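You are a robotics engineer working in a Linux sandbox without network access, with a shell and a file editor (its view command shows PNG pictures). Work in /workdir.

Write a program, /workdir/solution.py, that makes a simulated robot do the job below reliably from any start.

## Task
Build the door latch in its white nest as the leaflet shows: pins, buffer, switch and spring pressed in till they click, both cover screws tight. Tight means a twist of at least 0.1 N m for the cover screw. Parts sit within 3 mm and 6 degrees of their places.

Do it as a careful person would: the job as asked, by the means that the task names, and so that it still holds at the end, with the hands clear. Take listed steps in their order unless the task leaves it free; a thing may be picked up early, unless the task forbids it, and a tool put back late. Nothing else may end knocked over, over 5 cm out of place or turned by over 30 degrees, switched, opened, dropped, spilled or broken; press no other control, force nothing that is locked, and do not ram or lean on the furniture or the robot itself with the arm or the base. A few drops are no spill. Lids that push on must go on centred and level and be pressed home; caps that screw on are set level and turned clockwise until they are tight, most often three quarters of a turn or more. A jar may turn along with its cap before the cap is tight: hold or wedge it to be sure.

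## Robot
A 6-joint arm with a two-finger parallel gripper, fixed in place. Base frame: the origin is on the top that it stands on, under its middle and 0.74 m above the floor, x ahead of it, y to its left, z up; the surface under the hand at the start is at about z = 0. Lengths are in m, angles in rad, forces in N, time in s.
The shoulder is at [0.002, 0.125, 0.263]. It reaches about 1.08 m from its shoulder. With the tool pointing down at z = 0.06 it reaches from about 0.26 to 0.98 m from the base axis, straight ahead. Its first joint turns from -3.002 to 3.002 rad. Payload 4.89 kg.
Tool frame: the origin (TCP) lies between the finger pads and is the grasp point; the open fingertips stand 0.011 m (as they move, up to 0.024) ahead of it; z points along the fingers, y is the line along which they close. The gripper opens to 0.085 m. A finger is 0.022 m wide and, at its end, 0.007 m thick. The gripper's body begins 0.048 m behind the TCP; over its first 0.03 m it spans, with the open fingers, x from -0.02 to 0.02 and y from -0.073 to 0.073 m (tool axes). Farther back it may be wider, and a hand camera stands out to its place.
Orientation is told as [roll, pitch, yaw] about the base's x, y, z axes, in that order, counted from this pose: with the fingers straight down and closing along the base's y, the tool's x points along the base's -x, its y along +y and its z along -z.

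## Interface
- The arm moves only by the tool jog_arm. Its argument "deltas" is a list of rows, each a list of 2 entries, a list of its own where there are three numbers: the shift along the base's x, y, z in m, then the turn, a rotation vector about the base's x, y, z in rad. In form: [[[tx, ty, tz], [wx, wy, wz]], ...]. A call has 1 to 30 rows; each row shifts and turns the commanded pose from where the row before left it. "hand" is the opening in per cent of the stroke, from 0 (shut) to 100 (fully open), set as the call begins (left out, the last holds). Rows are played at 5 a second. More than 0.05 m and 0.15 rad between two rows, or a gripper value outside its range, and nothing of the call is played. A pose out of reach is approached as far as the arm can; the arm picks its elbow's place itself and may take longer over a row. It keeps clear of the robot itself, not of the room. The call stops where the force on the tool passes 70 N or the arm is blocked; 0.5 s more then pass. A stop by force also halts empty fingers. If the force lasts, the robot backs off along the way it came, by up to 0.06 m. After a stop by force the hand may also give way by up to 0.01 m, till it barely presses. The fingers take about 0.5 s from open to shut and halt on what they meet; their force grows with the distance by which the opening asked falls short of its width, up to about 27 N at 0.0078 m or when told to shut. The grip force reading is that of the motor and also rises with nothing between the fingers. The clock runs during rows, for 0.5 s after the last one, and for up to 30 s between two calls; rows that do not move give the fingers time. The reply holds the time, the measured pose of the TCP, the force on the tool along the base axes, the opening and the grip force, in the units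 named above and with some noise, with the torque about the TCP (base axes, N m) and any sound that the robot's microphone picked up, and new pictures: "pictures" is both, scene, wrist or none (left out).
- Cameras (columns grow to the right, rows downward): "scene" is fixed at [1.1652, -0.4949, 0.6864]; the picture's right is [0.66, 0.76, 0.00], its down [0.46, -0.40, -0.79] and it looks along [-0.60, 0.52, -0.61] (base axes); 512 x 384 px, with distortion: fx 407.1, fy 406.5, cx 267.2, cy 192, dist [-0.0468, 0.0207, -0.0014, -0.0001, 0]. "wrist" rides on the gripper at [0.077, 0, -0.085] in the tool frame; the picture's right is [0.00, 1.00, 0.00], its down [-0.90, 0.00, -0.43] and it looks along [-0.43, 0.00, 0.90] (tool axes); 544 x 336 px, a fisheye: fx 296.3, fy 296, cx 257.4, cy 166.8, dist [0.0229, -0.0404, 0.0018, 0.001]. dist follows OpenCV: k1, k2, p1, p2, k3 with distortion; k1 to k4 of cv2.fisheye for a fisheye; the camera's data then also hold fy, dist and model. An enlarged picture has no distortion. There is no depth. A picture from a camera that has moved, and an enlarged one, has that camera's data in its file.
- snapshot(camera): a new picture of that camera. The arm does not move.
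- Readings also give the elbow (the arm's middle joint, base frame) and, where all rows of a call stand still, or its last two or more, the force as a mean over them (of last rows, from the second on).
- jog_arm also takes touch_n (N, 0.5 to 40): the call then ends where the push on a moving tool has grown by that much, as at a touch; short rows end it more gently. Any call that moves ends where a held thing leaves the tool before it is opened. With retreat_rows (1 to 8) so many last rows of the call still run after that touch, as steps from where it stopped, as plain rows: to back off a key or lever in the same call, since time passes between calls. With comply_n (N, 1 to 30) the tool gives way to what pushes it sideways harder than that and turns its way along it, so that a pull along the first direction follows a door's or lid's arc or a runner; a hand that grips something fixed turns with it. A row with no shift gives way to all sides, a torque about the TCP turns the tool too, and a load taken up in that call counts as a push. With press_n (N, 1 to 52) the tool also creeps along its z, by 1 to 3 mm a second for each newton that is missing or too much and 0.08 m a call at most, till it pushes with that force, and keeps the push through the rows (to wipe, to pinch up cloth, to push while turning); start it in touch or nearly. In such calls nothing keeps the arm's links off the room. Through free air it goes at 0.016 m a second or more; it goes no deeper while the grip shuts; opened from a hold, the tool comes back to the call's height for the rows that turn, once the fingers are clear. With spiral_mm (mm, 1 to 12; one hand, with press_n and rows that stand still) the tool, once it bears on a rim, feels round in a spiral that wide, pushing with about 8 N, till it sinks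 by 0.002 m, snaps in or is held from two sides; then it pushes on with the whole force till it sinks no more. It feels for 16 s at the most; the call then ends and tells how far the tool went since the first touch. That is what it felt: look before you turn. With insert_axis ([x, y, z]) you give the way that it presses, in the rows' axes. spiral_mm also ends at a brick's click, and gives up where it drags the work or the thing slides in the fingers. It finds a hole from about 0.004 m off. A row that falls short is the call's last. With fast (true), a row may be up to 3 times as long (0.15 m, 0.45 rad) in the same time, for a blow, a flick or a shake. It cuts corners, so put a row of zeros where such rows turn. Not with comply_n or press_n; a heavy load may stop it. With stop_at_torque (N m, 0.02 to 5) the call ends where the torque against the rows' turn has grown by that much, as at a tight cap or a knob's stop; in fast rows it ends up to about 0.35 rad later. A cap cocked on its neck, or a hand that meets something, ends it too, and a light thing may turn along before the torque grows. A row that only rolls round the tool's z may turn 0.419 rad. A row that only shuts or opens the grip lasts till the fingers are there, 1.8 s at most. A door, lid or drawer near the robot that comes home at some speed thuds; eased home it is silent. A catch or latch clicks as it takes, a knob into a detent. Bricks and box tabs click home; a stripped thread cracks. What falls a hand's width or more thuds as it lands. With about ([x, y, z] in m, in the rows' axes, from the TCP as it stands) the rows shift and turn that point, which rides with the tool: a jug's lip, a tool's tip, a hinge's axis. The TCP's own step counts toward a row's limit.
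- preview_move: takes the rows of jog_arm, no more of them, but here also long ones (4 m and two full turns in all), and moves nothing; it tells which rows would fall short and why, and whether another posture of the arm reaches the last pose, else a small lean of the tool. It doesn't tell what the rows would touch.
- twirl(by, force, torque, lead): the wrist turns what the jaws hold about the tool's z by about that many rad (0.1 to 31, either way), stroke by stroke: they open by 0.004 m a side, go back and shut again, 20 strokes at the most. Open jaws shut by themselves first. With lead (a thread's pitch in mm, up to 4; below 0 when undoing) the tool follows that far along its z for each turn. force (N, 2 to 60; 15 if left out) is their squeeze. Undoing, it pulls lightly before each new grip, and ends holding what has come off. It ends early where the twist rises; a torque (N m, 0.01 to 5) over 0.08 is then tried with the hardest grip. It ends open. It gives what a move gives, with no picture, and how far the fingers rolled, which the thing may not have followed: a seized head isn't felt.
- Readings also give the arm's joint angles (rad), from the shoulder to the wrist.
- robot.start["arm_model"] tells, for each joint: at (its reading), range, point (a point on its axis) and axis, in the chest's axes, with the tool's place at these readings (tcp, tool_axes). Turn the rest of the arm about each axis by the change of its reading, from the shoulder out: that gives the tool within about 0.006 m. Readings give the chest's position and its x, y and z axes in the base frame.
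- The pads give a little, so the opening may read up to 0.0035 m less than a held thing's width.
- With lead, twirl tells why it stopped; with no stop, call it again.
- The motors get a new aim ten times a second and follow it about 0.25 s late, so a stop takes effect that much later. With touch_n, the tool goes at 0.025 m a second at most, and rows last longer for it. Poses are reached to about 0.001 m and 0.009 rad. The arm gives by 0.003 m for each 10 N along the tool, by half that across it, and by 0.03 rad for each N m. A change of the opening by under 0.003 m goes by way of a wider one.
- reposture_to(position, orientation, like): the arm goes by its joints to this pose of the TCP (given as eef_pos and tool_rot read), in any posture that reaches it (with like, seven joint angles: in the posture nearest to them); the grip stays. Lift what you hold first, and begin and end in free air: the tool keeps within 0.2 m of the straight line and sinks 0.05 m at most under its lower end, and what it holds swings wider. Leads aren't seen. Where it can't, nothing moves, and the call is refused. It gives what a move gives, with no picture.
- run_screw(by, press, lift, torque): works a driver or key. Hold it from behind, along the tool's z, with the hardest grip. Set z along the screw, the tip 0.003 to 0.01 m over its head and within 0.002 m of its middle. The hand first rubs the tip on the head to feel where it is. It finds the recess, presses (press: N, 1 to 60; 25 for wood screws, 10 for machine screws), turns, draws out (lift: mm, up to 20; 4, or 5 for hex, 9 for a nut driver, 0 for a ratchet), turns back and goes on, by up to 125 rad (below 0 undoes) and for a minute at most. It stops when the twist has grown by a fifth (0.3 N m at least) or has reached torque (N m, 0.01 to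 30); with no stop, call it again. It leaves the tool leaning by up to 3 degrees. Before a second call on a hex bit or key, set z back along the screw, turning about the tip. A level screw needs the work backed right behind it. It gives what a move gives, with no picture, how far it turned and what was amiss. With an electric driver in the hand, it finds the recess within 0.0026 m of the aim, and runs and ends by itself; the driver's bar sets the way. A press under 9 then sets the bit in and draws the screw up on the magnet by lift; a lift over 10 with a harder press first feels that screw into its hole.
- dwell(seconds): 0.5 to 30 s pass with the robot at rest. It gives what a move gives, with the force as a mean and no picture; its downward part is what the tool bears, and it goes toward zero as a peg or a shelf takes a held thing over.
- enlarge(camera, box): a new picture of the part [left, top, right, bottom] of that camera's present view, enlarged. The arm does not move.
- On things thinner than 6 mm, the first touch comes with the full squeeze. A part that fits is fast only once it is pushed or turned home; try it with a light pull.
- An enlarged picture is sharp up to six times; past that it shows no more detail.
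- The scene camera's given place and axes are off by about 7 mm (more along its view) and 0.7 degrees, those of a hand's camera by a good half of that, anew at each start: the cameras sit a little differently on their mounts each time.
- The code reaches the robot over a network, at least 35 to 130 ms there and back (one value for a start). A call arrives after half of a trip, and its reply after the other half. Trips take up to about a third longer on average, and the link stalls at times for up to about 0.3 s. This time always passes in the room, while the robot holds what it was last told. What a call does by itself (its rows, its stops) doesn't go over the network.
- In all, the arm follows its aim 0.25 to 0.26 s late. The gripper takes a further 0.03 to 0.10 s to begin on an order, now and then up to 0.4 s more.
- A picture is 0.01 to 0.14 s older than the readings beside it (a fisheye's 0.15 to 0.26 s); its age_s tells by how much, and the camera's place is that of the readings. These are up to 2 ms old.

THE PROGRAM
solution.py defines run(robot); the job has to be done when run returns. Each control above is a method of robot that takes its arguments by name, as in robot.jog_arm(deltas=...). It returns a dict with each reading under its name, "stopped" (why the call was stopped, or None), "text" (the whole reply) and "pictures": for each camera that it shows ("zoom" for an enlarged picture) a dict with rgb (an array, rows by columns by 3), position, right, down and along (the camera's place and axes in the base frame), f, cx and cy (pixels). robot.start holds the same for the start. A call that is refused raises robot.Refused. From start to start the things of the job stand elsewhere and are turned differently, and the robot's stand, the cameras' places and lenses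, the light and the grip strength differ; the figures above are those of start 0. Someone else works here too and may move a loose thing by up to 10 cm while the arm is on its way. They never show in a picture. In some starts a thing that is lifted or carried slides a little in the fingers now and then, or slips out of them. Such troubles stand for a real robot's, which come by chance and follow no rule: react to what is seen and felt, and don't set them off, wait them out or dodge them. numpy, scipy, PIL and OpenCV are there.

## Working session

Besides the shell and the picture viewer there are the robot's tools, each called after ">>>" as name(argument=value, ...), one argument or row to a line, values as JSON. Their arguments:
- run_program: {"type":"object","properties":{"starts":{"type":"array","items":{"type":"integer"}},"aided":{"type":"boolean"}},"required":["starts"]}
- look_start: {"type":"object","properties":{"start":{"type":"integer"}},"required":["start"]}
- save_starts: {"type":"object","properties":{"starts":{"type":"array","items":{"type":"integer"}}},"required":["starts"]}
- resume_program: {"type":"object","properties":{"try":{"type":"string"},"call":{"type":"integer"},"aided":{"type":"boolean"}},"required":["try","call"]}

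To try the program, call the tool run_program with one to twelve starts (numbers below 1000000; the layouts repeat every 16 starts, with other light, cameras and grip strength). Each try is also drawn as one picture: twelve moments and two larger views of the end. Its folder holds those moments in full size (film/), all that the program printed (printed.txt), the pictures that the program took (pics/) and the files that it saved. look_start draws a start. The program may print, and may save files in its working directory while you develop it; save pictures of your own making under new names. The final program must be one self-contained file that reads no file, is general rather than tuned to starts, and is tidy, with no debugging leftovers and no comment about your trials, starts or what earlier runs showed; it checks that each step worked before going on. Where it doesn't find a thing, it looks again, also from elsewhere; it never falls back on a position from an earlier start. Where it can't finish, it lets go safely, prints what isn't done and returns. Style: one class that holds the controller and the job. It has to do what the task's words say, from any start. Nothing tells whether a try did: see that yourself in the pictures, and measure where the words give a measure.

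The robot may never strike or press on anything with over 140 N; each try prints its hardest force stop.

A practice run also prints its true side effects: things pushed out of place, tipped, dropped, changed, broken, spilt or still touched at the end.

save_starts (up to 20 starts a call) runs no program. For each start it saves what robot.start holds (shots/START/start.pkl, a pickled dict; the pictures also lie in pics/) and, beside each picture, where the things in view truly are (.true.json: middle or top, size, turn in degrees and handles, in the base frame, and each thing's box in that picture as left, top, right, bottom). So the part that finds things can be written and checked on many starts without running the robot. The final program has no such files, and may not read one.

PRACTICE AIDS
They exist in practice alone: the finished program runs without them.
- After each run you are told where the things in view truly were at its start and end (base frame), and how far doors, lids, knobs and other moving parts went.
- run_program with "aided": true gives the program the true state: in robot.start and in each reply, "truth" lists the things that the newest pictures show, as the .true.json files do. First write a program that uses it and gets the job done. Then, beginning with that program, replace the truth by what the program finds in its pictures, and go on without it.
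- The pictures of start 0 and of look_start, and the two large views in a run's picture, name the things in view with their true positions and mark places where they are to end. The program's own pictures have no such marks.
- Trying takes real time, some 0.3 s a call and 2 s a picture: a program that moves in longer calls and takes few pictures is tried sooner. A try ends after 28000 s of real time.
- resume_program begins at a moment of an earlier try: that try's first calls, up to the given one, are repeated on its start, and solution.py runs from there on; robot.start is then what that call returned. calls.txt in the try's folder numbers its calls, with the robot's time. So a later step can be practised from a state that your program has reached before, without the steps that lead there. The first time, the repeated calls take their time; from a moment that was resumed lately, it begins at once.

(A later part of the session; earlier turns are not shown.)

```bash
cd /workdir && ls && ls src tmp runs | head -100 && wc -l src/*.py
```

```text
build.py
pics
runs
shots
solution.py
src
start0
tmp
runs:
002_start1
003_start0
004_start0
005_start0
006_start0
007_start7
008_start0
008_start1
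008_start10
008_start13
008_start14
008_start2
008_start3
008_start4
008_start5
008_start6
008_start8
008_start9

src:
ctrl.py
dev.py
geom.py
parts.py
vision.py
x_a.py
x_survey.py

tmp:
a.png
b.png
base.py
c.txt
c0.pkl
c1cam.pkl
c1eef.pkl
c2cam.pkl
c2eef.pkl
cal0.py
cal1.pkl
cal1.py
cal2.py
chk.py
col.py
det.pkl
det.py
det2.py
dev.py
dv.py
e.txt
fit0.py
fit1.py
fit2.py
fx.pkl
fx.py
fx2.py
l1.png
l2.png
l3.png
lst.py
m0.png
m1.png
m2.png
mont.py
nests.pkl
o1.py
o1.txt
o2.py
o2.txt
off.py
p0.png
p1.png
p2.png
p3.png
sc0.py
sc1.py
shapes0.py
tile.py
world0.pkl
world1.pkl
world10.pkl
world13.pkl
world14.pkl
world2.pkl
world3.pkl
world4.pkl
world5.pkl
world6.pkl
world8.pkl
world9.pkl
  610 src/ctrl.py
   33 src/dev.py
  253 src/geom.py
  136 src/parts.py
  294 src/vision.py
   32 src/x_a.py
   34 src/x_survey.py
 1392 total
```

```bash
cd /workdir && cat src/geom.py src/parts.py
```

```text
import itertools
from types import SimpleNamespace as Bag

import cv2
import numpy as np
from scipy.ndimage import binary_erosion
from scipy.spatial import ConvexHull
from scipy.spatial.transform import Rotation

# ---------------------------------------------------------------------------
# Poses.  Lengths are in mm throughout; a pose is a 4 x 4 matrix.
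# ---------------------------------------------------------------------------

UP = np.array([0.0, 0.0, 1.0])


def pose(shift=(0, 0, 0), turn=(0, 0, 0)):
    """The pose with this shift and this rotation vector."""
    m = np.eye(4)
    m[:3, :3] = cv2.Rodrigues(np.array(turn, float))[0]
    m[:3, 3] = shift
    return m


def flat(x, y, z=0.0, yaw=0.0):
    return pose((x, y, z), (0, 0, yaw))


def inv(m):
    out = np.eye(4)
    out[:3, :3] = m[:3, :3].T
    out[:3, 3] = -m[:3, :3].T @ m[:3, 3]
    return out


def apply(m, points):
    return np.asarray(points, float) @ m[:3, :3].T + m[:3, 3]


def rotvec(m):
    return Rotation.from_matrix(m[:3, :3]).as_rotvec()


def unit(v):
    v = np.asarray(v, float)
    return v / np.maximum(np.linalg.norm(v, axis=-1, keepdims=True), 1e-9)


def wrap(angle):
    return (angle + np.pi) % (2 * np.pi) - np.pi


def heading(v):
    return np.arctan2(v[1], v[0])


def angle_between(a, b):
    return np.arccos(np.clip(unit(a) @ unit(b), -1, 1))


def shifted(m, shift):
    """The pose m, moved along the base's axes."""
    return pose(shift) @ m


def turned(m, turn, about):
    """The pose m, turned by a rotation vector (base axes) about a point."""
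    return pose(about) @ pose(turn=turn) @ pose(-np.asarray(about, float)) @ m


# ---------------------------------------------------------------------------
# Shapes: solids made of prisms and turned pieces, with the edges they show.
# ---------------------------------------------------------------------------

FACETS = 32


def ring(x, y, radius, first=0.0, last=360.0, count=FACETS):
    angles = np.radians(np.linspace(first, last, count, endpoint=last - first != 360))
    return [(x + radius * np.cos(a), y + radius * np.sin(a)) for a in angles]


def prism(outline, low, high, holes=(), seen=True):
    """An upright prism with round holes (x, y, radius); unseen ones only hide others."""
    points = np.array(outline, float)
    if cv2.contourArea(points.astype(np.float32), True) < 0:
        points = points[::-1]
    return Bag(outline=points, low=low, high=high, holes=holes, profile=None, seen=seen)


def block(x0, x1, y0, y1, low, high, holes=(), seen=True):
    return prism([(x0, y0), (x1, y0), (x1, y1), (x0, y1)], low, high, holes, seen)


def lathe(x, y, profile, bore=0.0):
    """A turned piece; its profile is a list of (radius, z) from the bottom up."""
    profile = np.array(profile, float)
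    return Bag(outline=np.array(ring(x, y, profile[:, 0].max())), low=profile[0, 1], high=profile[-1, 1],
               holes=[(x, y, bore)] if bore else [], profile=profile, centre=(x, y), seen=True)


def piece_edges(piece):
    """The edges of one piece as (from, to, normal of one face, normal of the other)."""
    edges = []

    def band(lower, upper, below, above):
        """The faces between two loops; below and above are the next faces' normals."""
        sides = unit(np.cross(np.roll(lower, -1, 0) - lower, upper - lower))
        for i, side in enumerate(sides):
            j = (i + 1) % len(lower)
            edges.append((lower[i], upper[i], sides[i - 1], side))
            edges.append((lower[i], lower[j], np.broadcast_to(below, sides.shape)[i], side))
            if above is not None:
                edges.append((upper[i], upper[j], above, side))
        return sides

    def loop(outline, z):
        return np.column_stack([outline, np.full(len(outline), z)])

    if piece.profile is None:
        band(loop(piece.outline, piece.low), loop(piece.outline, piece.high), -UP, UP)
    else:
        loops = [loop(ring(*piece.centre, radius), z) for radius, z in piece.profile]
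        below = -UP
        for k in range(len(loops) - 1):
            below = band(loops[k], loops[k + 1], below, UP if k == len(loops) - 2 else None)
    for x, y, radius in piece.holes:
        outline = ring(x, y, radius)[::-1]
        band(loop(outline, piece.low), loop(outline, piece.high), -UP, UP)
    return edges


def height_maps(pieces, cell):
    """The lowest and highest z of the solid over each cell of a grid."""
    corners = np.vstack([p.outline for p in pieces])
    origin = corners.min(0) - 2
    nx, ny = np.ceil((corners.max(0) + 2 + cell - origin) / cell).astype(int)
    xs, ys = np.meshgrid(origin[0] + cell * np.arange(nx), origin[1] + cell * np.arange(ny))
    low, high = np.full((ny, nx), 1e3, np.float32), np.full((ny, nx), -1e3, np.float32)
    for piece in pieces:
        layers = []
        if piece.profile is None:
            mask = np.zeros((ny, nx), np.uint8)
            cv2.fillPoly(mask, [np.round((piece.outline - origin) / cell * 16).astype(np.int32)], 1, shift=4)
            layers.append((cv2.erode(mask, np.ones((3, 3), np.uint8)) > 0, piece.low, piece.high))
        else:
            radii = np.hypot(xs - piece.centre[0], ys - piece.centre[1])
            for a, b in zip(piece.profile, piece.profile[1:]):
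                layers += [(radii < r - cell, z, z) for r, z in np.linspace(a, b, 6)]
        for mask, bottom, top in layers:
            for x, y, radius in piece.holes:
                mask = mask & (np.hypot(xs - x, ys - y) > radius + cell)
            low[mask] = np.minimum(low[mask], bottom)
            high[mask] = np.maximum(high[mask], top)
    return origin, low, high


def solid(*pieces, spacing=1.0):
    """Joins pieces and samples their edges about every `spacing` mm."""
    cell = max(0.25, spacing / 6)
    origin, low, high = height_maps(pieces, cell)
    shape = Bag(origin=origin, cell=cell, spacing=spacing, low=low, high=high, pieces=pieces)
    rows, corners = [], []
    for piece in pieces:
        owed = 0.5
        for a, b, n1, n2 in piece_edges(piece):
            corners.append(a)
            share = np.linalg.norm(b - a) / spacing
            count = int(owed + share)
            owed += share - count
            if piece.seen:
                rows += [np.r_[a + (b - a) * (k + 0.5) / count, unit(b - a), n1, n2] for k in range(count)]
    rows = np.array(rows)
    shape.points, shape.tangents, shape.n1, shape.n2 = (rows[:, k:k + 3] for k in (0, 3, 6, 9))
    shape.sharp = np.sum(shape.n1 * shape.n2, 1) < 0.85
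    corners = np.array(corners)
    shape.hull = corners[ConvexHull(corners).vertices]
    shape.middle = (corners.min(0) + corners.max(0)) / 2
    shape.radius = np.linalg.norm(shape.hull - shape.middle, axis=1).max()
    step = max(1.0, 1.6 * spacing)
    lattice = np.stack(np.meshgrid(*[np.arange(a - step / 2, b + step, step)
                                     for a, b in zip(corners.min(0), corners.max(0))], indexing="ij"), -1)
    filled = inside(shape, lattice)
    shape.centre = lattice[filled].mean(0)
    cloud = np.vstack([shape.points, lattice[filled & ~binary_erosion(filled)]])
    shape.cloud = cloud[np.unique(np.floor(cloud / step), axis=0, return_index=True)[1]]
    shape.round = all(p.profile is not None and p.centre == (0, 0) for p in pieces)
    if shape.round:
        shape.centre[:2] = 0
    return shape


def cells_of(shape, points):
    cells = np.round((points[..., :2] - shape.origin) / shape.cell).astype(int)
    return np.clip(cells[..., 1], 0, shape.low.shape[0] - 1), np.clip(cells[..., 0], 0, shape.low.shape[1] - 1)


def top_of(shape, points):
    return shape.high[cells_of(shape, points)]


def inside(shape, points):
    cells = cells_of(shape, points)
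    return (points[..., 2] > shape.low[cells] + 0.1) & (points[..., 2] < shape.high[cells] - 0.1)


RAY_STEPS = np.r_[0.4:3:0.4, 3:16:0.8, 16:70:1.5]


def hidden(shape, points, eye):
    """Which points the shape hides from the eye (all in the shape's frame)."""
    rays = unit(eye - points)
    return inside(shape, points[:, None] + rays[:, None] * RAY_STEPS[:, None]).any(1)


def visible_edges(shape, where, eye, others=()):
    """The edge samples that an eye sees of a shape: points, tangents (shape's frame), on the outline."""
    local_eye = apply(inv(where), eye)
    rays = local_eye - shape.points
    front1, front2 = np.sum(shape.n1 * rays, 1) > 0, np.sum(shape.n2 * rays, 1) > 0
    outline = front1 != front2
    chosen = np.flatnonzero(outline | (front1 & front2 & shape.sharp))
    chosen = chosen[~hidden(shape, shape.points[chosen], local_eye)]
    for other, other_where in others:
        back = inv(other_where)
        chosen = chosen[~hidden(other, apply(back @ where, shape.points[chosen]), apply(back, eye))]
    return shape.points[chosen], shape.tangents[chosen], outline[chosen]


def resting_poses(shape):
    """The poses in which a shape can lie on the plane z = 0, the most upright first."""
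    planes = ConvexHull(shape.hull).equations
    feet = shape.centre - (planes[:, :3] @ shape.centre + planes[:, 3])[:, None] * planes[:, :3]
    downs = []
    for down in sorted(planes[(feet @ planes[:, :3].T + planes[:, 3]).max(1) < 0.01, :3], key=lambda n: n[2]):
        down = np.array([-np.hypot(*down[:2]), 0, down[2]]) if shape.round else down
        if all(angle_between(down, other) > 0.12 for other in downs):
            downs.append(down)
    poses = [pose(turn=unit(np.cross(down, -UP) + (0, -1e-6, 0)) * angle_between(down, -UP)) for down in downs]
    return [shifted(p, (0, 0, -apply(p, shape.hull)[:, 2].min())) for p in poses]


def box_gap(points, low, high):
    """The distance from a box to the nearest of the points."""
    outside = np.maximum(np.maximum(low - points[:, :3], points[:, :3] - high), 0)
    return np.min(np.sqrt(np.einsum("ij,ij->i", outside, outside)) - points[:, 3], initial=99.0)


def line_gap(points, a, b):
    """The distance from the line between a and b to the nearest of the points."""
    rays = points[:, :3] - a
    rays -= np.clip(rays @ (b - a) / max((b - a) @ (b - a), 1e-9), 0, 1)[:, None] * (b - a)
    return np.min(np.linalg.norm(rays, axis=1) - points[:, 3], initial=999.0)
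from vision import *

# ---------------------------------------------------------------------------
# The kit.  Each part's frame is parallel to the latch's when the part is in place.
# ---------------------------------------------------------------------------

NEST_TOP = 17.8
PLATE = 3.9
DOWELS = ((-52, -28), (52, -30))
PIVOTS = ((-26, -8), (28, 10))
POSTS = ((-52, 28), (52, 28))
TRAY_TOP, BUSH_TOP = 14, 26
TRAY_HOLES = ((-64, 23, 4.4), (-64, -23, 4.4), (-20, 23, 3.6), (-20, -23, 3.6), (36, -23, 3.6))
BUSHES = ((24, 23), (62, 23))
LEAFLET_UP = pose(turn=np.full(3, 2 * np.pi / 3 / np.sqrt(3)))
BUFFER_HOLE, SWITCH_HOLE, SPRING_HOLE = (0, 17), (-28, 23), (50, -14)


def kit_shapes():
    stub = [(1.9, 0), (2.7, 0.8), (2.7, 3.75)]
    plate = [(-65, -36), (-59, -42), (-14, -42), (-7, -31), (-7, -4), (0, 0), (7, -4), (7, -36), (12, -42),
             (59, -42), (65, -36), (65, 36), (59, 42), (-59, 42), (-65, 36)]
    holes = ([(*p, 4.15) for p in DOWELS] + [(*p, 3.95) for p in PIVOTS]
             + [(*p, 3.1) for p in (BUFFER_HOLE, SWITCH_HOLE, SPRING_HOLE)])
    cover = [(-61, 33), (-58, 36), (58, 36), (61, 33), (61, 19), (40, -1), (20, -1), (12, 3), (-8, 3),
             (-17, -18), (-36, -18), (-61, 19)]
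    claw = [(2, 15.8), (33, 15.8), (37.8, 11.8), (37.8, 5.2), (20, 5.2), (16.7, -1), (20, -7.2), (40.3, -7.2),
            (40.3, -14.8), (38.2, -16.8), (2, -16.8)] + ring(0, 0, 14.8, 250, 110, 11)
    pawl = [(-11.7, -4), (-11.6, -36.9), (-19.4, -36.9), (-19.4, -41), (-16.5, -44.6), (-3, -44.6), (0, -42),
            (0, -15.7)] + ring(0, 0, 10.8, -36, 160, 14)
    lever = [(-3.4, 9.3), (1.6, 9.6), (49.1, -15.4), (53.9, -20.3), (51.9, -28.2), (44, -31), (3.9, -12.9),
             (-1.1, -28.9), (-8.1, -30.8), (-12, -27.8), (-9.9, 0), (-8.1, 5.7)]

    def tabs(x):
        return [piece for side in (-1, 1) for piece in (
            block(*sorted((side * x, side * (x + 22))), -11.7, 11.7, 0, 3.5),
            lathe(side * (x + 12), 0, [(4.7, 3.5), (4.7, 6.5)]))]

    return {
        "nest": solid(block(-78, 78, -55, 55, 0, NEST_TOP), *tabs(78),
                      *[lathe(*p, [(3.95, NEST_TOP), (3.95, 26.7), (2, 29.6)]) for p in DOWELS], spacing=1.5),
        "tray": solid(block(-84, 84, -44, 44, 0, TRAY_TOP, TRAY_HOLES), *tabs(84),
                      *[lathe(*p, [(4.5, TRAY_TOP), (4.5, BUSH_TOP)], 3.2) for p in BUSHES], spacing=1.5),
        "driver": solid(block(-52.5, 52.5, -35, 35, 0, 70), block(-21, 21, -21, 21, 100, 226),
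                        block(-16, 16, -32, 32, 70, 114, seen=False), spacing=4),
        "finger": solid(block(-11, 11, 0, 7.5, -38, 0), block(-14, 14, 0, 31, -62, -38), spacing=3),
        "stand": solid(block(-150, 150, -300, 130, 0, 100), lathe(60, 0, [(76, 100), (60, 330)]), spacing=6),
        "leaflet": solid(prism([(-96.5, 0), (96.5, 0), (38.5, 265)], -210, 210), spacing=5),
        "frame": solid(prism(plate, 0, PLATE, holes), block(-34, 34, 38.6, 42, PLATE, 20.1),
                       *[lathe(*p, [(6.5, PLATE), (6.5, 23)], 3.25) for p in POSTS],
                       *[lathe(*p, [(4, PLATE), (4, 5), (2.8, 5.8)]) for p in ((-13, -20), (22, -25))], spacing=1.3),
        "pin": solid(lathe(0, 0, [(2.8, 0), (3.8, 1), (3.8, 3.7), (7, 3.7), (7, 5.7), (5, 5.7), (5, 20.6),
                                  (3.55, 22.4), (3.55, 26.3), (2, 29.2)]), spacing=0.6),
        "buffer": solid(lathe(0, 0, stub + [(7.5, 3.75), (7.5, 15.75), (6, 17.75)]), spacing=0.6),
        "switch": solid(lathe(0, 0, stub), block(-10.75, 10.75, -4.75, 4.75, 3.8, 16.4),
                        block(-1.8, 3.8, -11.7, -4.75, 7.9, 13.4),
                        *[block(x - 1.4, x + 1.4, 4.75, 8.9, 8.7, 9.5) for x in (-7, 0, 7)], spacing=0.7),
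        "spring": solid(lathe(0, 0, stub), block(-4.8, 4.8, -5.8, 5.8, 4.1, 15.8),
                        block(-21.4, -19.3, -5.8, 5.8, 4.7, 16), block(-19.3, -4.8, -4, 4, 6.3, 14.3, seen=False),
                        spacing=0.7),
        "claw": solid(prism(claw, 0, 9.85, [(0, 0, 5.35)]), lathe(0, 0, [(9, 9.85), (9, 16.1)], 5.35)),
        "pawl": solid(prism(pawl, 0, 9.85, [(0, 0, 5.45)]), lathe(-5.9, -24, [(2.5, 9.85), (2.5, 14.7), (1.2, 15.9)])),
        "lever": solid(prism(lever, 0, 5.75, [(0, 0, 5.35), (-6, -24, 3.1)]),
                       lathe(46, -23.2, [(6, 5.75), (6, 18.7), (5.3, 19.6)])),
        "cover": solid(prism(cover, 0, 2.8, [(*p, 3.6) for p in POSTS] + [(*p, 4) for p in PIVOTS]),
                       block(-19.8, 11.8, 14.3, 19.8, 2.8, 16.6), spacing=1.3),
        "screw": solid(lathe(0, 0, [(2.2, 0), (2.9, 0.8), (2.9, 12), (5.5, 12), (5.5, 14.5), (4.2, 16)]), spacing=0.5),
    }


def grip(point, angles, width, cost=0.0):
    """A way to hold a part: a point just under the top of the gripped faces and the headings of the closing line."""
    return Bag(point=point, angles=np.radians(angles), width=width, cost=cost)


ALONG_X, ALONG_Y, ALL_ROUND = (0, 180), (90, 270), range(0, 360, 15)
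GRIPS = {
    "frame": [grip((0, 40.3, 17), ALONG_Y, 3.4)] + [grip((*p, 20), ALL_ROUND, 13, 12) for p in POSTS],
    "pin": [grip((0, 0, 18), (90,), 10)],
    "buffer": [grip((0, 0, 13.5), (90,), 15)],
    "switch": [grip((1, -3.5, 12), ALONG_Y, 16.5), grip((0, 0, 14), ALONG_X, 21.5, 2)],
    "spring": [grip((0, 0, 14), ALONG_Y, 11.6), grip((-8.3, 0, 13.5), ALONG_X, 26.2, 6)],
    "claw": [grip((0, 0, 14.5), ALL_ROUND, 18), grip((12, -0.5, 7.5), ALONG_Y, 32.6, 2)],
    "pawl": [grip((0, 0, 7.5), (-20, -12, 160, 168), 21.6), grip((-5.8, -26, 7.5), ALONG_X, 11.6, 1),
             grip((-5.9, -24, 13.5), ALL_ROUND, 5, 6)],
    "lever": [grip((24, -12.1, 4), (64, 244), 17.4), grip((46, -23.2, 16), ALL_ROUND, 12, 6)],
    "cover": [grip((-4, 17.05, 14), ALONG_Y, 5.5), grip((-4, 17.05, 14), ALONG_X, 31.6, 6)],
    "screw": [grip((0, 0, 14.5), (90,), 11)],
}
HUES = {"pawl": (0.22, 0.75), "lever": (-0.5, -0.46), "switch": (0.85, 0.03), "spring": (-0.48, 0.27),
        "tray": (0.12, 0.19), "block": (0.28, 0.34), "driver": (1.07, 0.09)}
FACES = {"frame": PLATE, "cover": 2.8, "claw": 9.85, "pawl": 9.85, "lever": 5.75}
SHANKS = {"pin": (3.8, 3.7), "buffer": (2.7, 3.75), "screw": (2.9, 12)}
SMALL = ("switch", "spring", "buffer", "pin", "screw")

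# The leaflet's steps: a part and its place on the frame.
STEPS = [("frame", (0, 0, 0)), ("pin", (*PIVOTS[0], 0.2)), ("pin", (*PIVOTS[1], 0.2)),
         ("buffer", (*BUFFER_HOLE, 0.2)), ("switch", (*SWITCH_HOLE, 0.2)), ("spring", (*SPRING_HOLE, 0.2)),
         ("claw", (*PIVOTS[0], 6)), ("pawl", (*PIVOTS[1], 6)), ("lever", (*PIVOTS[1], 16)), ("cover", (0, 0, 23)),
         ("screw", (*POSTS[0], 14)), ("screw", (*POSTS[1], 14))]

# ---------------------------------------------------------------------------
# The hand.
# ---------------------------------------------------------------------------

FINGERS_DOWN = np.diag([-1.0, 1.0, -1.0, 1.0])
STROKE = 85.0


def tip_reach(opening):
    """How far the fingertips stand ahead of the tool's origin."""
    return np.sqrt(57.5 ** 2 - (opening / 2 - 5.5) ** 2) - 33.3


def hand_boxes(inner, outer):
    """Boxes (low, high, margin) round the hand's half at y > 0 while it opens from inner to outer."""
    tip = tip_reach(inner)
    return [(np.array(low, float), np.array(high, float), margin) for low, high, margin in (
        ((-11, inner / 2, -30), (11, outer / 2 + 7.5, tip), 0),
        ((-14, inner / 2, -48), (14, outer / 2 + 31, tip - 37), 1),
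        ((-20, 0, -80), (20, 73, -48), 2),
        ((-42, 0, -200), (42, 62, -78), 2),
        ((20, 0, -115), (100, 26, -68), 2))]


def holds(kind):
    """All the tool's poses, in a part's frame, that hold it; the best first."""
    found = []
    for grip, pitch, depth, side in itertools.product(
            GRIPS[kind], np.radians((0, 10, -10, 15, -15, 20, -20, 30, -30, 45, -45, 60, -60, 70, -70)),
            (9, 7, 5, 4, 3, 2, 1.2, 0.5), (0, 4, -4, 8, -8)):
        cost = grip.cost + 8 * abs(pitch) + 4 * np.exp(-depth / 2.5) + (side / 6) ** 2
        tail = pose(turn=(0, pitch, 0)) @ FINGERS_DOWN @ pose((side, 0, depth - tip_reach(grip.width)))
        found += [Bag(cost=cost, tool=flat(*grip.point, angle - np.pi / 2) @ tail, width=grip.width)
                  for angle in grip.angles]
    return sorted(found, key=lambda hold: hold.cost)
```

```bash
cd /workdir && cat src/vision.py
```

```text
from geom import *

# ---------------------------------------------------------------------------
# Pictures: projection, colours and the fit of a shape to a picture's edges.
# ---------------------------------------------------------------------------


def make_view(picture):
    """A picture with its camera; `img` is the square root of its light, which evens out contrast."""
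    u, _, vt = np.linalg.svd(np.array([picture["right"], picture["down"], picture["along"]], float).T)
    cam = pose(np.array(picture["position"], float) * 1000)
    cam[:3, :3] = u @ vt
    rgb = np.ascontiguousarray(picture["rgb"], np.uint8)
    img = cv2.GaussianBlur(np.sqrt(rgb.astype(np.float32) + 8) * 16, (0, 0), 0.9)
    return Bag(rgb=rgb, img=img, cam=cam, f=np.array([picture["f"], picture.get("fy", picture["f"])]),
               c=np.array([picture["cx"], picture["cy"]]), model=picture.get("model"),
               dist=picture.get("dist"), tool=None, screens=[], free=np.ones(rgb.shape[:2], np.float32))


def project(view, points):
    local = apply(inv(view.cam), points)
    xy = local[..., :2] / np.maximum(local[..., 2:], 1.0)
    r = np.linalg.norm(xy, axis=-1, keepdims=True) + 1e-9
    if view.model == "fisheye":
        t = np.arctan(r)
        xy = xy / r * t * (1 + sum(k * t ** (2 * i + 2) for i, k in enumerate(view.dist)))
    elif view.model == "radial":
        r = np.minimum(r, 1.2)
        xy = xy * (1 + view.dist[0] * r ** 2 + view.dist[1] * r ** 4)
    return xy * view.f + view.c


def on_plane(view, pixels, z):
    """Where the rays through these pixels of an enlarged picture meet the height z."""
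    xy = (np.asarray(pixels, float) - view.c) / view.f
    rays = np.concatenate([xy, np.ones_like(xy[..., :1])], -1) @ view.cam[:3, :3].T
    return view.cam[:3, 3] + rays * (z - view.cam[2, 3]) / np.minimum(rays[..., 2:], -1e-3)


def pixels_per_mm(view, point):
    return view.f[0] / max(apply(inv(view.cam), point)[2], 1.0)


def in_picture(view, uv, margin=3):
    h, w = view.rgb.shape[:2]
    return (uv[..., 0] > margin) & (uv[..., 1] > margin) & (uv[..., 0] < w - 1 - margin) & (uv[..., 1] < h - 1 - margin)


def sample(image, uv):
    uv = uv.astype(np.float32)
    return cv2.remap(image, uv[..., 0], uv[..., 1], cv2.INTER_LINEAR, borderMode=cv2.BORDER_REPLICATE)


def plan_grid(origin, half_x, half_y, step):
    """Points in the x-y plane of the pose `origin`, as a picture's rows and columns."""
    xs, ys = np.meshgrid(np.arange(-half_x, half_x + 1e-6, step), np.arange(-half_y, half_y + 1e-6, step))
    return apply(origin, np.dstack([xs, ys, np.zeros_like(xs)]))


def table_colour(views):
    return np.median(np.vstack([view.rgb[::4, ::4].reshape(-1, 3) for view in views]), 0)


def tones(view, grey):
    """Each pixel against the table, in logarithms: brightness, red over green and green over blue."""
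    ratio = np.log((cv2.GaussianBlur(view.rgb.astype(np.float32), (0, 0), 0.8) + 4) / (grey + 4)).astype(np.float32)
    return np.dstack([ratio.mean(2), ratio[..., 0] - ratio[..., 1], ratio[..., 1] - ratio[..., 2]])


def likeness(tone, hue):
    """How near each pixel is to a hue, from 0 to 1; without a hue, to the warm white of nest and paper."""
    if hue is None:
        return np.interp(tone[..., 1] + tone[..., 2], (0, 0.06, 0.17, 0.25), (0, 1, 1, 0)) * np.interp(
            tone[..., 0], (-0.3, 0.25), (0, 1))
    return np.clip(1.5 - 2.2 * np.linalg.norm(tone[..., 1:] - hue, axis=2) / np.linalg.norm(hue), 0, 1)


def locate(maps, inner, outer, centre, span, step, yaws):
    """The pose on the table at which (view, measure) maps are high at the inner points and low at the outer."""
    marks = np.vstack([inner, outer])
    weights = np.r_[np.full(len(inner), 1 / len(inner)), np.full(len(outer), -1 / len(outer))]
    reach, pad = int(span / step), int(np.linalg.norm(marks[:, :2], axis=1).max() / step) + 1
    layers = {}
    for z in set(marks[:, 2]):
        grid = plan_grid(flat(centre[0], centre[1], z), (reach + pad) * step, (reach + pad) * step, step)
        total, count = 0, 0
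        for view, measure in maps:
            uv = project(view, grid)
            seen = in_picture(view, uv)
            total, count = total + sample(measure.astype(np.float32), uv) * seen, count + seen
        layers[z] = total / np.maximum(count, 1)
    best, size = (-np.inf, None), 2 * reach + 1
    for yaw in yaws:
        cells = np.round(apply(flat(0, 0, 0, yaw), marks)[:, :2] / step).astype(int) + pad
        score = sum(w * layers[z][i:i + size, j:j + size] for (j, i), z, w in zip(cells, marks[:, 2], weights))
        i, j = np.unravel_index(score.argmax(), score.shape)
        if score[i, j] > best[0]:
            best = (score[i, j], flat(centre[0] + (j - reach) * step, centre[1] + (i - reach) * step, 0, yaw))
    return best


def patch(half_x, half_y, z):
    """Points all over a level rectangle."""
    return np.array([(x, y, z) for x in np.linspace(-half_x, half_x, 7) for y in np.linspace(-half_y, half_y, 5)])


def rim(half_x, half_y, z):
    """Points round a level rectangle."""
    points = patch(half_x, half_y, z)
    return points[(np.abs(points[:, :2]) > (0.99 * half_x, 0.99 * half_y)).any(1)]


def find_edges(view, uv, normals, reach):
    """The offset along each normal of the likeliest edge within reach (pixels), and its strength."""
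    steps = np.arange(-int(reach) - 2, int(reach) + 3)
    line = uv[:, None] + normals[:, None] * steps[:, None]
    aside = normals[:, None, ::-1] * (2, -2)
    profile = (sample(view.img, line) + sample(view.img, line + aside) + sample(view.img, line - aside)) / 3
    slope = np.linalg.norm(profile[:, 2:] - profile[:, :-2], axis=2) / 2
    peaks = (slope[:, 1:-1] >= slope[:, :-2]) & (slope[:, 1:-1] > slope[:, 2:])
    merit = peaks * np.sqrt(slope[:, 1:-1]) * np.exp(-0.5 * (steps[2:-2] / (0.6 * reach)) ** 2)
    rows, best = np.arange(len(uv)), merit.argmax(1) + 1
    a, b, c = slope[rows, best - 1], slope[rows, best], slope[rows, best + 1]
    offset = steps[best + 1] + np.clip(0.5 * (a - c) / np.minimum(a - 2 * b + c, -1e-6), -0.5, 0.5)
    along = np.linalg.norm(sample(view.img, (uv + normals * offset[:, None])[:, None] + aside / 2)
                           - sample(view.img, (uv + normals * offset[:, None])[:, None] - aside / 2), axis=2)[:, 0] / 2
    return offset, np.maximum(b - along, 0) * (merit.max(1) > 0)


def edge_terms(view, shape, where, reach, others=()):
    """For each visible edge sample: its place, its misfit in mm, the misfit's gradient and its weight."""
    points, tangents, outline = visible_edges(shape, where, view.cam[:3, 3], [*others, *view.screens])
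    points = apply(where, points)
    uv = project(view, points)
    run = project(view, points + 0.3 * tangents @ where[:3, :3].T) - uv
    scale = pixels_per_mm(view, apply(where, shape.middle))
    keep = in_picture(view, uv) & (np.linalg.norm(run, axis=1) > 0.05 * scale)
    if keep.sum() < 8:
        return None
    points, uv, normals, outline = points[keep], uv[keep], unit(run[keep])[:, ::-1] * (-1, 1), outline[keep]
    reach_px = max(2.5, reach * scale)
    offset, strength = find_edges(view, uv, normals, reach_px)
    gradient = np.stack([np.sum((project(view, points + step) - uv) * normals, 1) for step in np.eye(3) * 0.1], 1) * 10
    clear = np.clip((strength - 0.7) / 3, 0, 1)
    weight = clear * np.where(outline, 1, 0.5) / (1 + (offset / (0.4 * reach_px)) ** 2) ** 2
    noise = max(0.8, 0.15 * scale) / scale
    agrees = np.clip((strength - 0.5) / 1.5, 0, 1) * (np.abs(offset) < max(1.3, 0.4 * scale))
    return Bag(points=points, misfit=offset / scale, gradient=gradient / scale, agrees=agrees, outline=outline,
               weight=weight / noise ** 2 * min(1, 60 / len(weight)))


def motion_terms(terms, axes):
    """How the misfits change with a small shift and turn in the frame `axes`."""
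    rotation = axes[:3, :3]
    return np.hstack([terms.gradient @ rotation, np.cross(terms.points - axes[:3, 3], terms.gradient) @ rotation])


def nudge(where, axes, step):
    return axes @ pose(step[:3], step[3:]) @ inv(axes) @ where


def fit(shape, where, views, slack, reaches=(2, 1.5, 1, 0.7, 0.5, 0.5), axes=None, others=(), anchor=None):
    """Moves a shape onto the pictures' edges; gives its pose, the share of its edges that agree and their weight.

    `slack` tells how far it may shift along and turn about the `axes` (the base's if none) from `anchor`."""
    anchor = where if anchor is None else anchor
    frame = np.eye(4) if axes is None else axes.copy()
    stiffness = 1 / np.square(slack)
    found = []
    for reach in reaches:
        frame[:3, 3] = apply(where, shape.middle)
        away = np.r_[frame[:3, 3] - apply(anchor, shape.middle), rotvec(where @ inv(anchor))]
        normal, rhs = np.diag(stiffness), -stiffness * (away.reshape(2, 3) @ frame[:3, :3]).ravel()
        found = [t for t in (edge_terms(view, shape, where, reach, others) for view in views) if t]
        for terms in found:
            jacobian = motion_terms(terms, frame)
            normal += jacobian.T @ (jacobian * terms.weight[:, None])
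            rhs += jacobian.T @ (terms.weight * terms.misfit)
        where = nudge(where, frame, np.linalg.solve(normal, rhs))
    if not found:
        return Bag(where=where, agreement=0.0, evidence=-99.0)
    lengths = np.concatenate([np.where(t.outline, 1, 0.4) for t in found]) * shape.spacing
    agreement = float(np.concatenate([t.agrees for t in found]) @ lengths / lengths.sum())
    return Bag(where=where, agreement=agreement, evidence=(agreement - 0.45) * lengths.sum() / len(found))


def fit_with_camera(shape, where, views, mount, given, slack):
    """Fits a shape and the hand camera's mount together; gives both and the share of edges that agree."""
    anchor = where
    stiffness = 1 / np.square(np.r_[slack, 6, 6, 6, 0.012, 0.012, 0.012])
    for reach in (15, 12, 10, 8, 6, 4, 3, 2, 1.5, 1.5, 1, 1):
        frame, off = pose(apply(where, shape.middle)), inv(given) @ mount
        away = np.r_[frame[:3, 3] - apply(anchor, shape.middle), rotvec(where @ inv(anchor)), off[:3, 3], rotvec(off)]
        normal, rhs, agrees = np.diag(stiffness), -stiffness * away, [0.0]
        for view in views:
            view.cam = view.tool @ mount
            terms = edge_terms(view, shape, where, reach)
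            if terms:
                jacobian = np.hstack([motion_terms(terms, frame), -motion_terms(terms, view.cam)])
                normal += jacobian.T @ (jacobian * terms.weight[:, None])
                rhs += jacobian.T @ (terms.weight * terms.misfit)
                agrees += list(terms.agrees)
        step = np.linalg.solve(normal, rhs)
        where, mount = nudge(where, frame, step[:6]), mount @ pose(step[6:9], step[9:])
    return Bag(where=where, mount=mount, agreement=float(np.mean(agrees)))


def edge_field(view, grid):
    """How clear an edge is at each point of a grid, times the cosine and sine of twice its direction."""
    uv = project(view, grid)
    scale = pixels_per_mm(view, grid.mean((0, 1))) * np.linalg.norm(grid[0, 1] - grid[0, 0])
    plan = sample(cv2.GaussianBlur(view.img, (0, 0), 0.4 * scale), uv)
    gx, gy = cv2.Sobel(plan, cv2.CV_32F, 1, 0) / 8, cv2.Sobel(plan, cv2.CV_32F, 0, 1) / 8
    xx, yy, xy = (gx * gx).sum(2), (gy * gy).sum(2), (gx * gy).sum(2)
    strength = np.sqrt(xx + yy)
    ridge = np.clip(2.5 * (strength / (cv2.GaussianBlur(strength, (0, 0), 2.5) + 0.5) - 0.8), 0, 1)
    clear = np.clip((strength - 0.8) / 4, 0, 1) * ridge * in_picture(view, uv) * sample(view.free, uv) / (xx + yy + 1e-6)
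    return cv2.GaussianBlur(np.dstack([clear * (xx - yy), clear * 2 * xy]).astype(np.float32), (0, 0), 0.8)


def match(shape, poses, views, centre, span, step, level=None):
    """Slides a shape in each of its poses over the table, up to `span` from the centre.

    Gives the best place of each pose with its score, best first.  With a level, only the edges at that
    height count, which look the same from everywhere."""
    poses = [shifted(p, (np.asarray(centre) - apply(p, shape.middle)) * (1, 1, 0)) for p in poses]
    height = apply(poses[0], shape.middle)[2] if level is None else level
    reach, size = int(span / step), int(shape.radius * (1.5 if level is None else 1.05) / step) + 2
    grid = plan_grid(flat(centre[0], centre[1], height), (reach + size) * step, (reach + size) * step, step)
    fields = [edge_field(view, grid) for view in views]
    found = []
    for where in poses:
        score = np.zeros((2 * reach + 1, 2 * reach + 1), np.float32)
        for view, field in zip(views, fields):
            eye = view.cam[:3, 3]
            if level is None:
                points, tangents, outline = visible_edges(shape, where, eye)
            else:
                chosen = shape.sharp & (np.abs(apply(where, shape.points)[:, 2] - level) < 0.5)
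                points, tangents, outline = shape.points[chosen], shape.tangents[chosen], chosen[chosen]
            ends = apply(where, np.array([points, points + 0.3 * tangents]))
            ends = (eye + (ends - eye) * (height - eye[2]) / (ends[..., 2:] - eye[2]))[..., :2]
            run = ends[1] - ends[0]
            weight = np.where(outline, 1, 0.5) * np.linalg.norm(run, axis=1)
            twice = 2 * np.arctan2(run[:, 1], run[:, 0])
            cells = np.clip(np.round((ends[0] - centre[:2]) / step).astype(int) + size, 0, 2 * size)
            template = np.zeros((2 * size + 1, 2 * size + 1, 2), np.float32)
            np.add.at(template, (cells[:, 1], cells[:, 0]),
                      -np.column_stack([np.cos(twice), np.sin(twice)]) * (weight / weight.sum())[:, None])
            score += cv2.matchTemplate(field, template, cv2.TM_CCORR) / len(views)
        i, j = np.unravel_index(score.argmax(), score.shape)
        found.append((float(score[i, j]), shifted(where, ((j - reach) * step, (i - reach) * step, 0))))
    return sorted(found, key=lambda item: -item[0])


def spun(rest, count):
    """A resting pose turned to `count` headings."""
    return [flat(0, 0, 0, yaw) @ rest for yaw in np.arange(count) * 2 * np.pi / count]


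def silhouette(view, shape, where, margin):
    """The pixels that a shape covers, and those within `margin` mm of it."""
    mask = np.zeros(view.rgb.shape[:2], np.uint8)
    for piece in shape.pieces:
        low, high = (apply(where, np.column_stack([piece.outline, np.full(len(piece.outline), z)]))
                     for z in (piece.low, piece.high))
        depth = apply(inv(view.cam), np.vstack([low, high]))[:, 2]
        if depth.max() > 30:
            low, high = (np.clip(project(view, p), -20000, 20000).round().astype(np.int32) for p in (low, high))
            for face in [low, high, *np.stack([low, np.roll(low, 1, 0), np.roll(high, 1, 0), high], 1)]:
                cv2.fillPoly(mask, [face], 1)
    scale = view.f[0] / np.linalg.norm(apply(where, shape.middle) - view.cam[:3, 3])
    return cv2.distanceTransform(1 - mask, cv2.DIST_L2, 3) <= margin * scale


def drawn_edges(view, shape, where, margin):
    """The pixels within `margin` mm of the edges that a shape shows."""
    mask = np.ones(view.rgb.shape[:2], np.uint8)
    uv = project(view, apply(where, visible_edges(shape, where, view.cam[:3, 3])[0]))
    columns, rows = uv[in_picture(view, uv, 0)].round().astype(int).T
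    mask[rows, columns] = 0
    return cv2.distanceTransform(mask, cv2.DIST_L2, 3) <= margin * pixels_per_mm(view, apply(where, shape.middle))


def busy_spots(view):
    """The places with much fine detail in the free part of a picture, as (strength, pixel); shadows have little."""
    scale = pixels_per_mm(view, on_plane(view, np.array(view.rgb.shape[1::-1]) / 2, 0))
    light = np.log(view.rgb.astype(np.float32).mean(2) + 20)
    fine, coarse = (cv2.GaussianBlur(light * view.free, (0, 0), mm * scale)
                    / (cv2.GaussianBlur(view.free, (0, 0), mm * scale) + 1e-6) for mm in (0.7, 1.8))
    detail = fine - coarse
    strength = np.sqrt(cv2.GaussianBlur(detail ** 2 * view.free, (0, 0), 3.5 * scale))
    peaks = strength == cv2.dilate(strength, np.ones((int(14 * scale) | 1,) * 2, np.uint8))
    return [(strength[i, j], np.array([j, i])) for i, j in np.argwhere(peaks & (strength > 0.025))]
```

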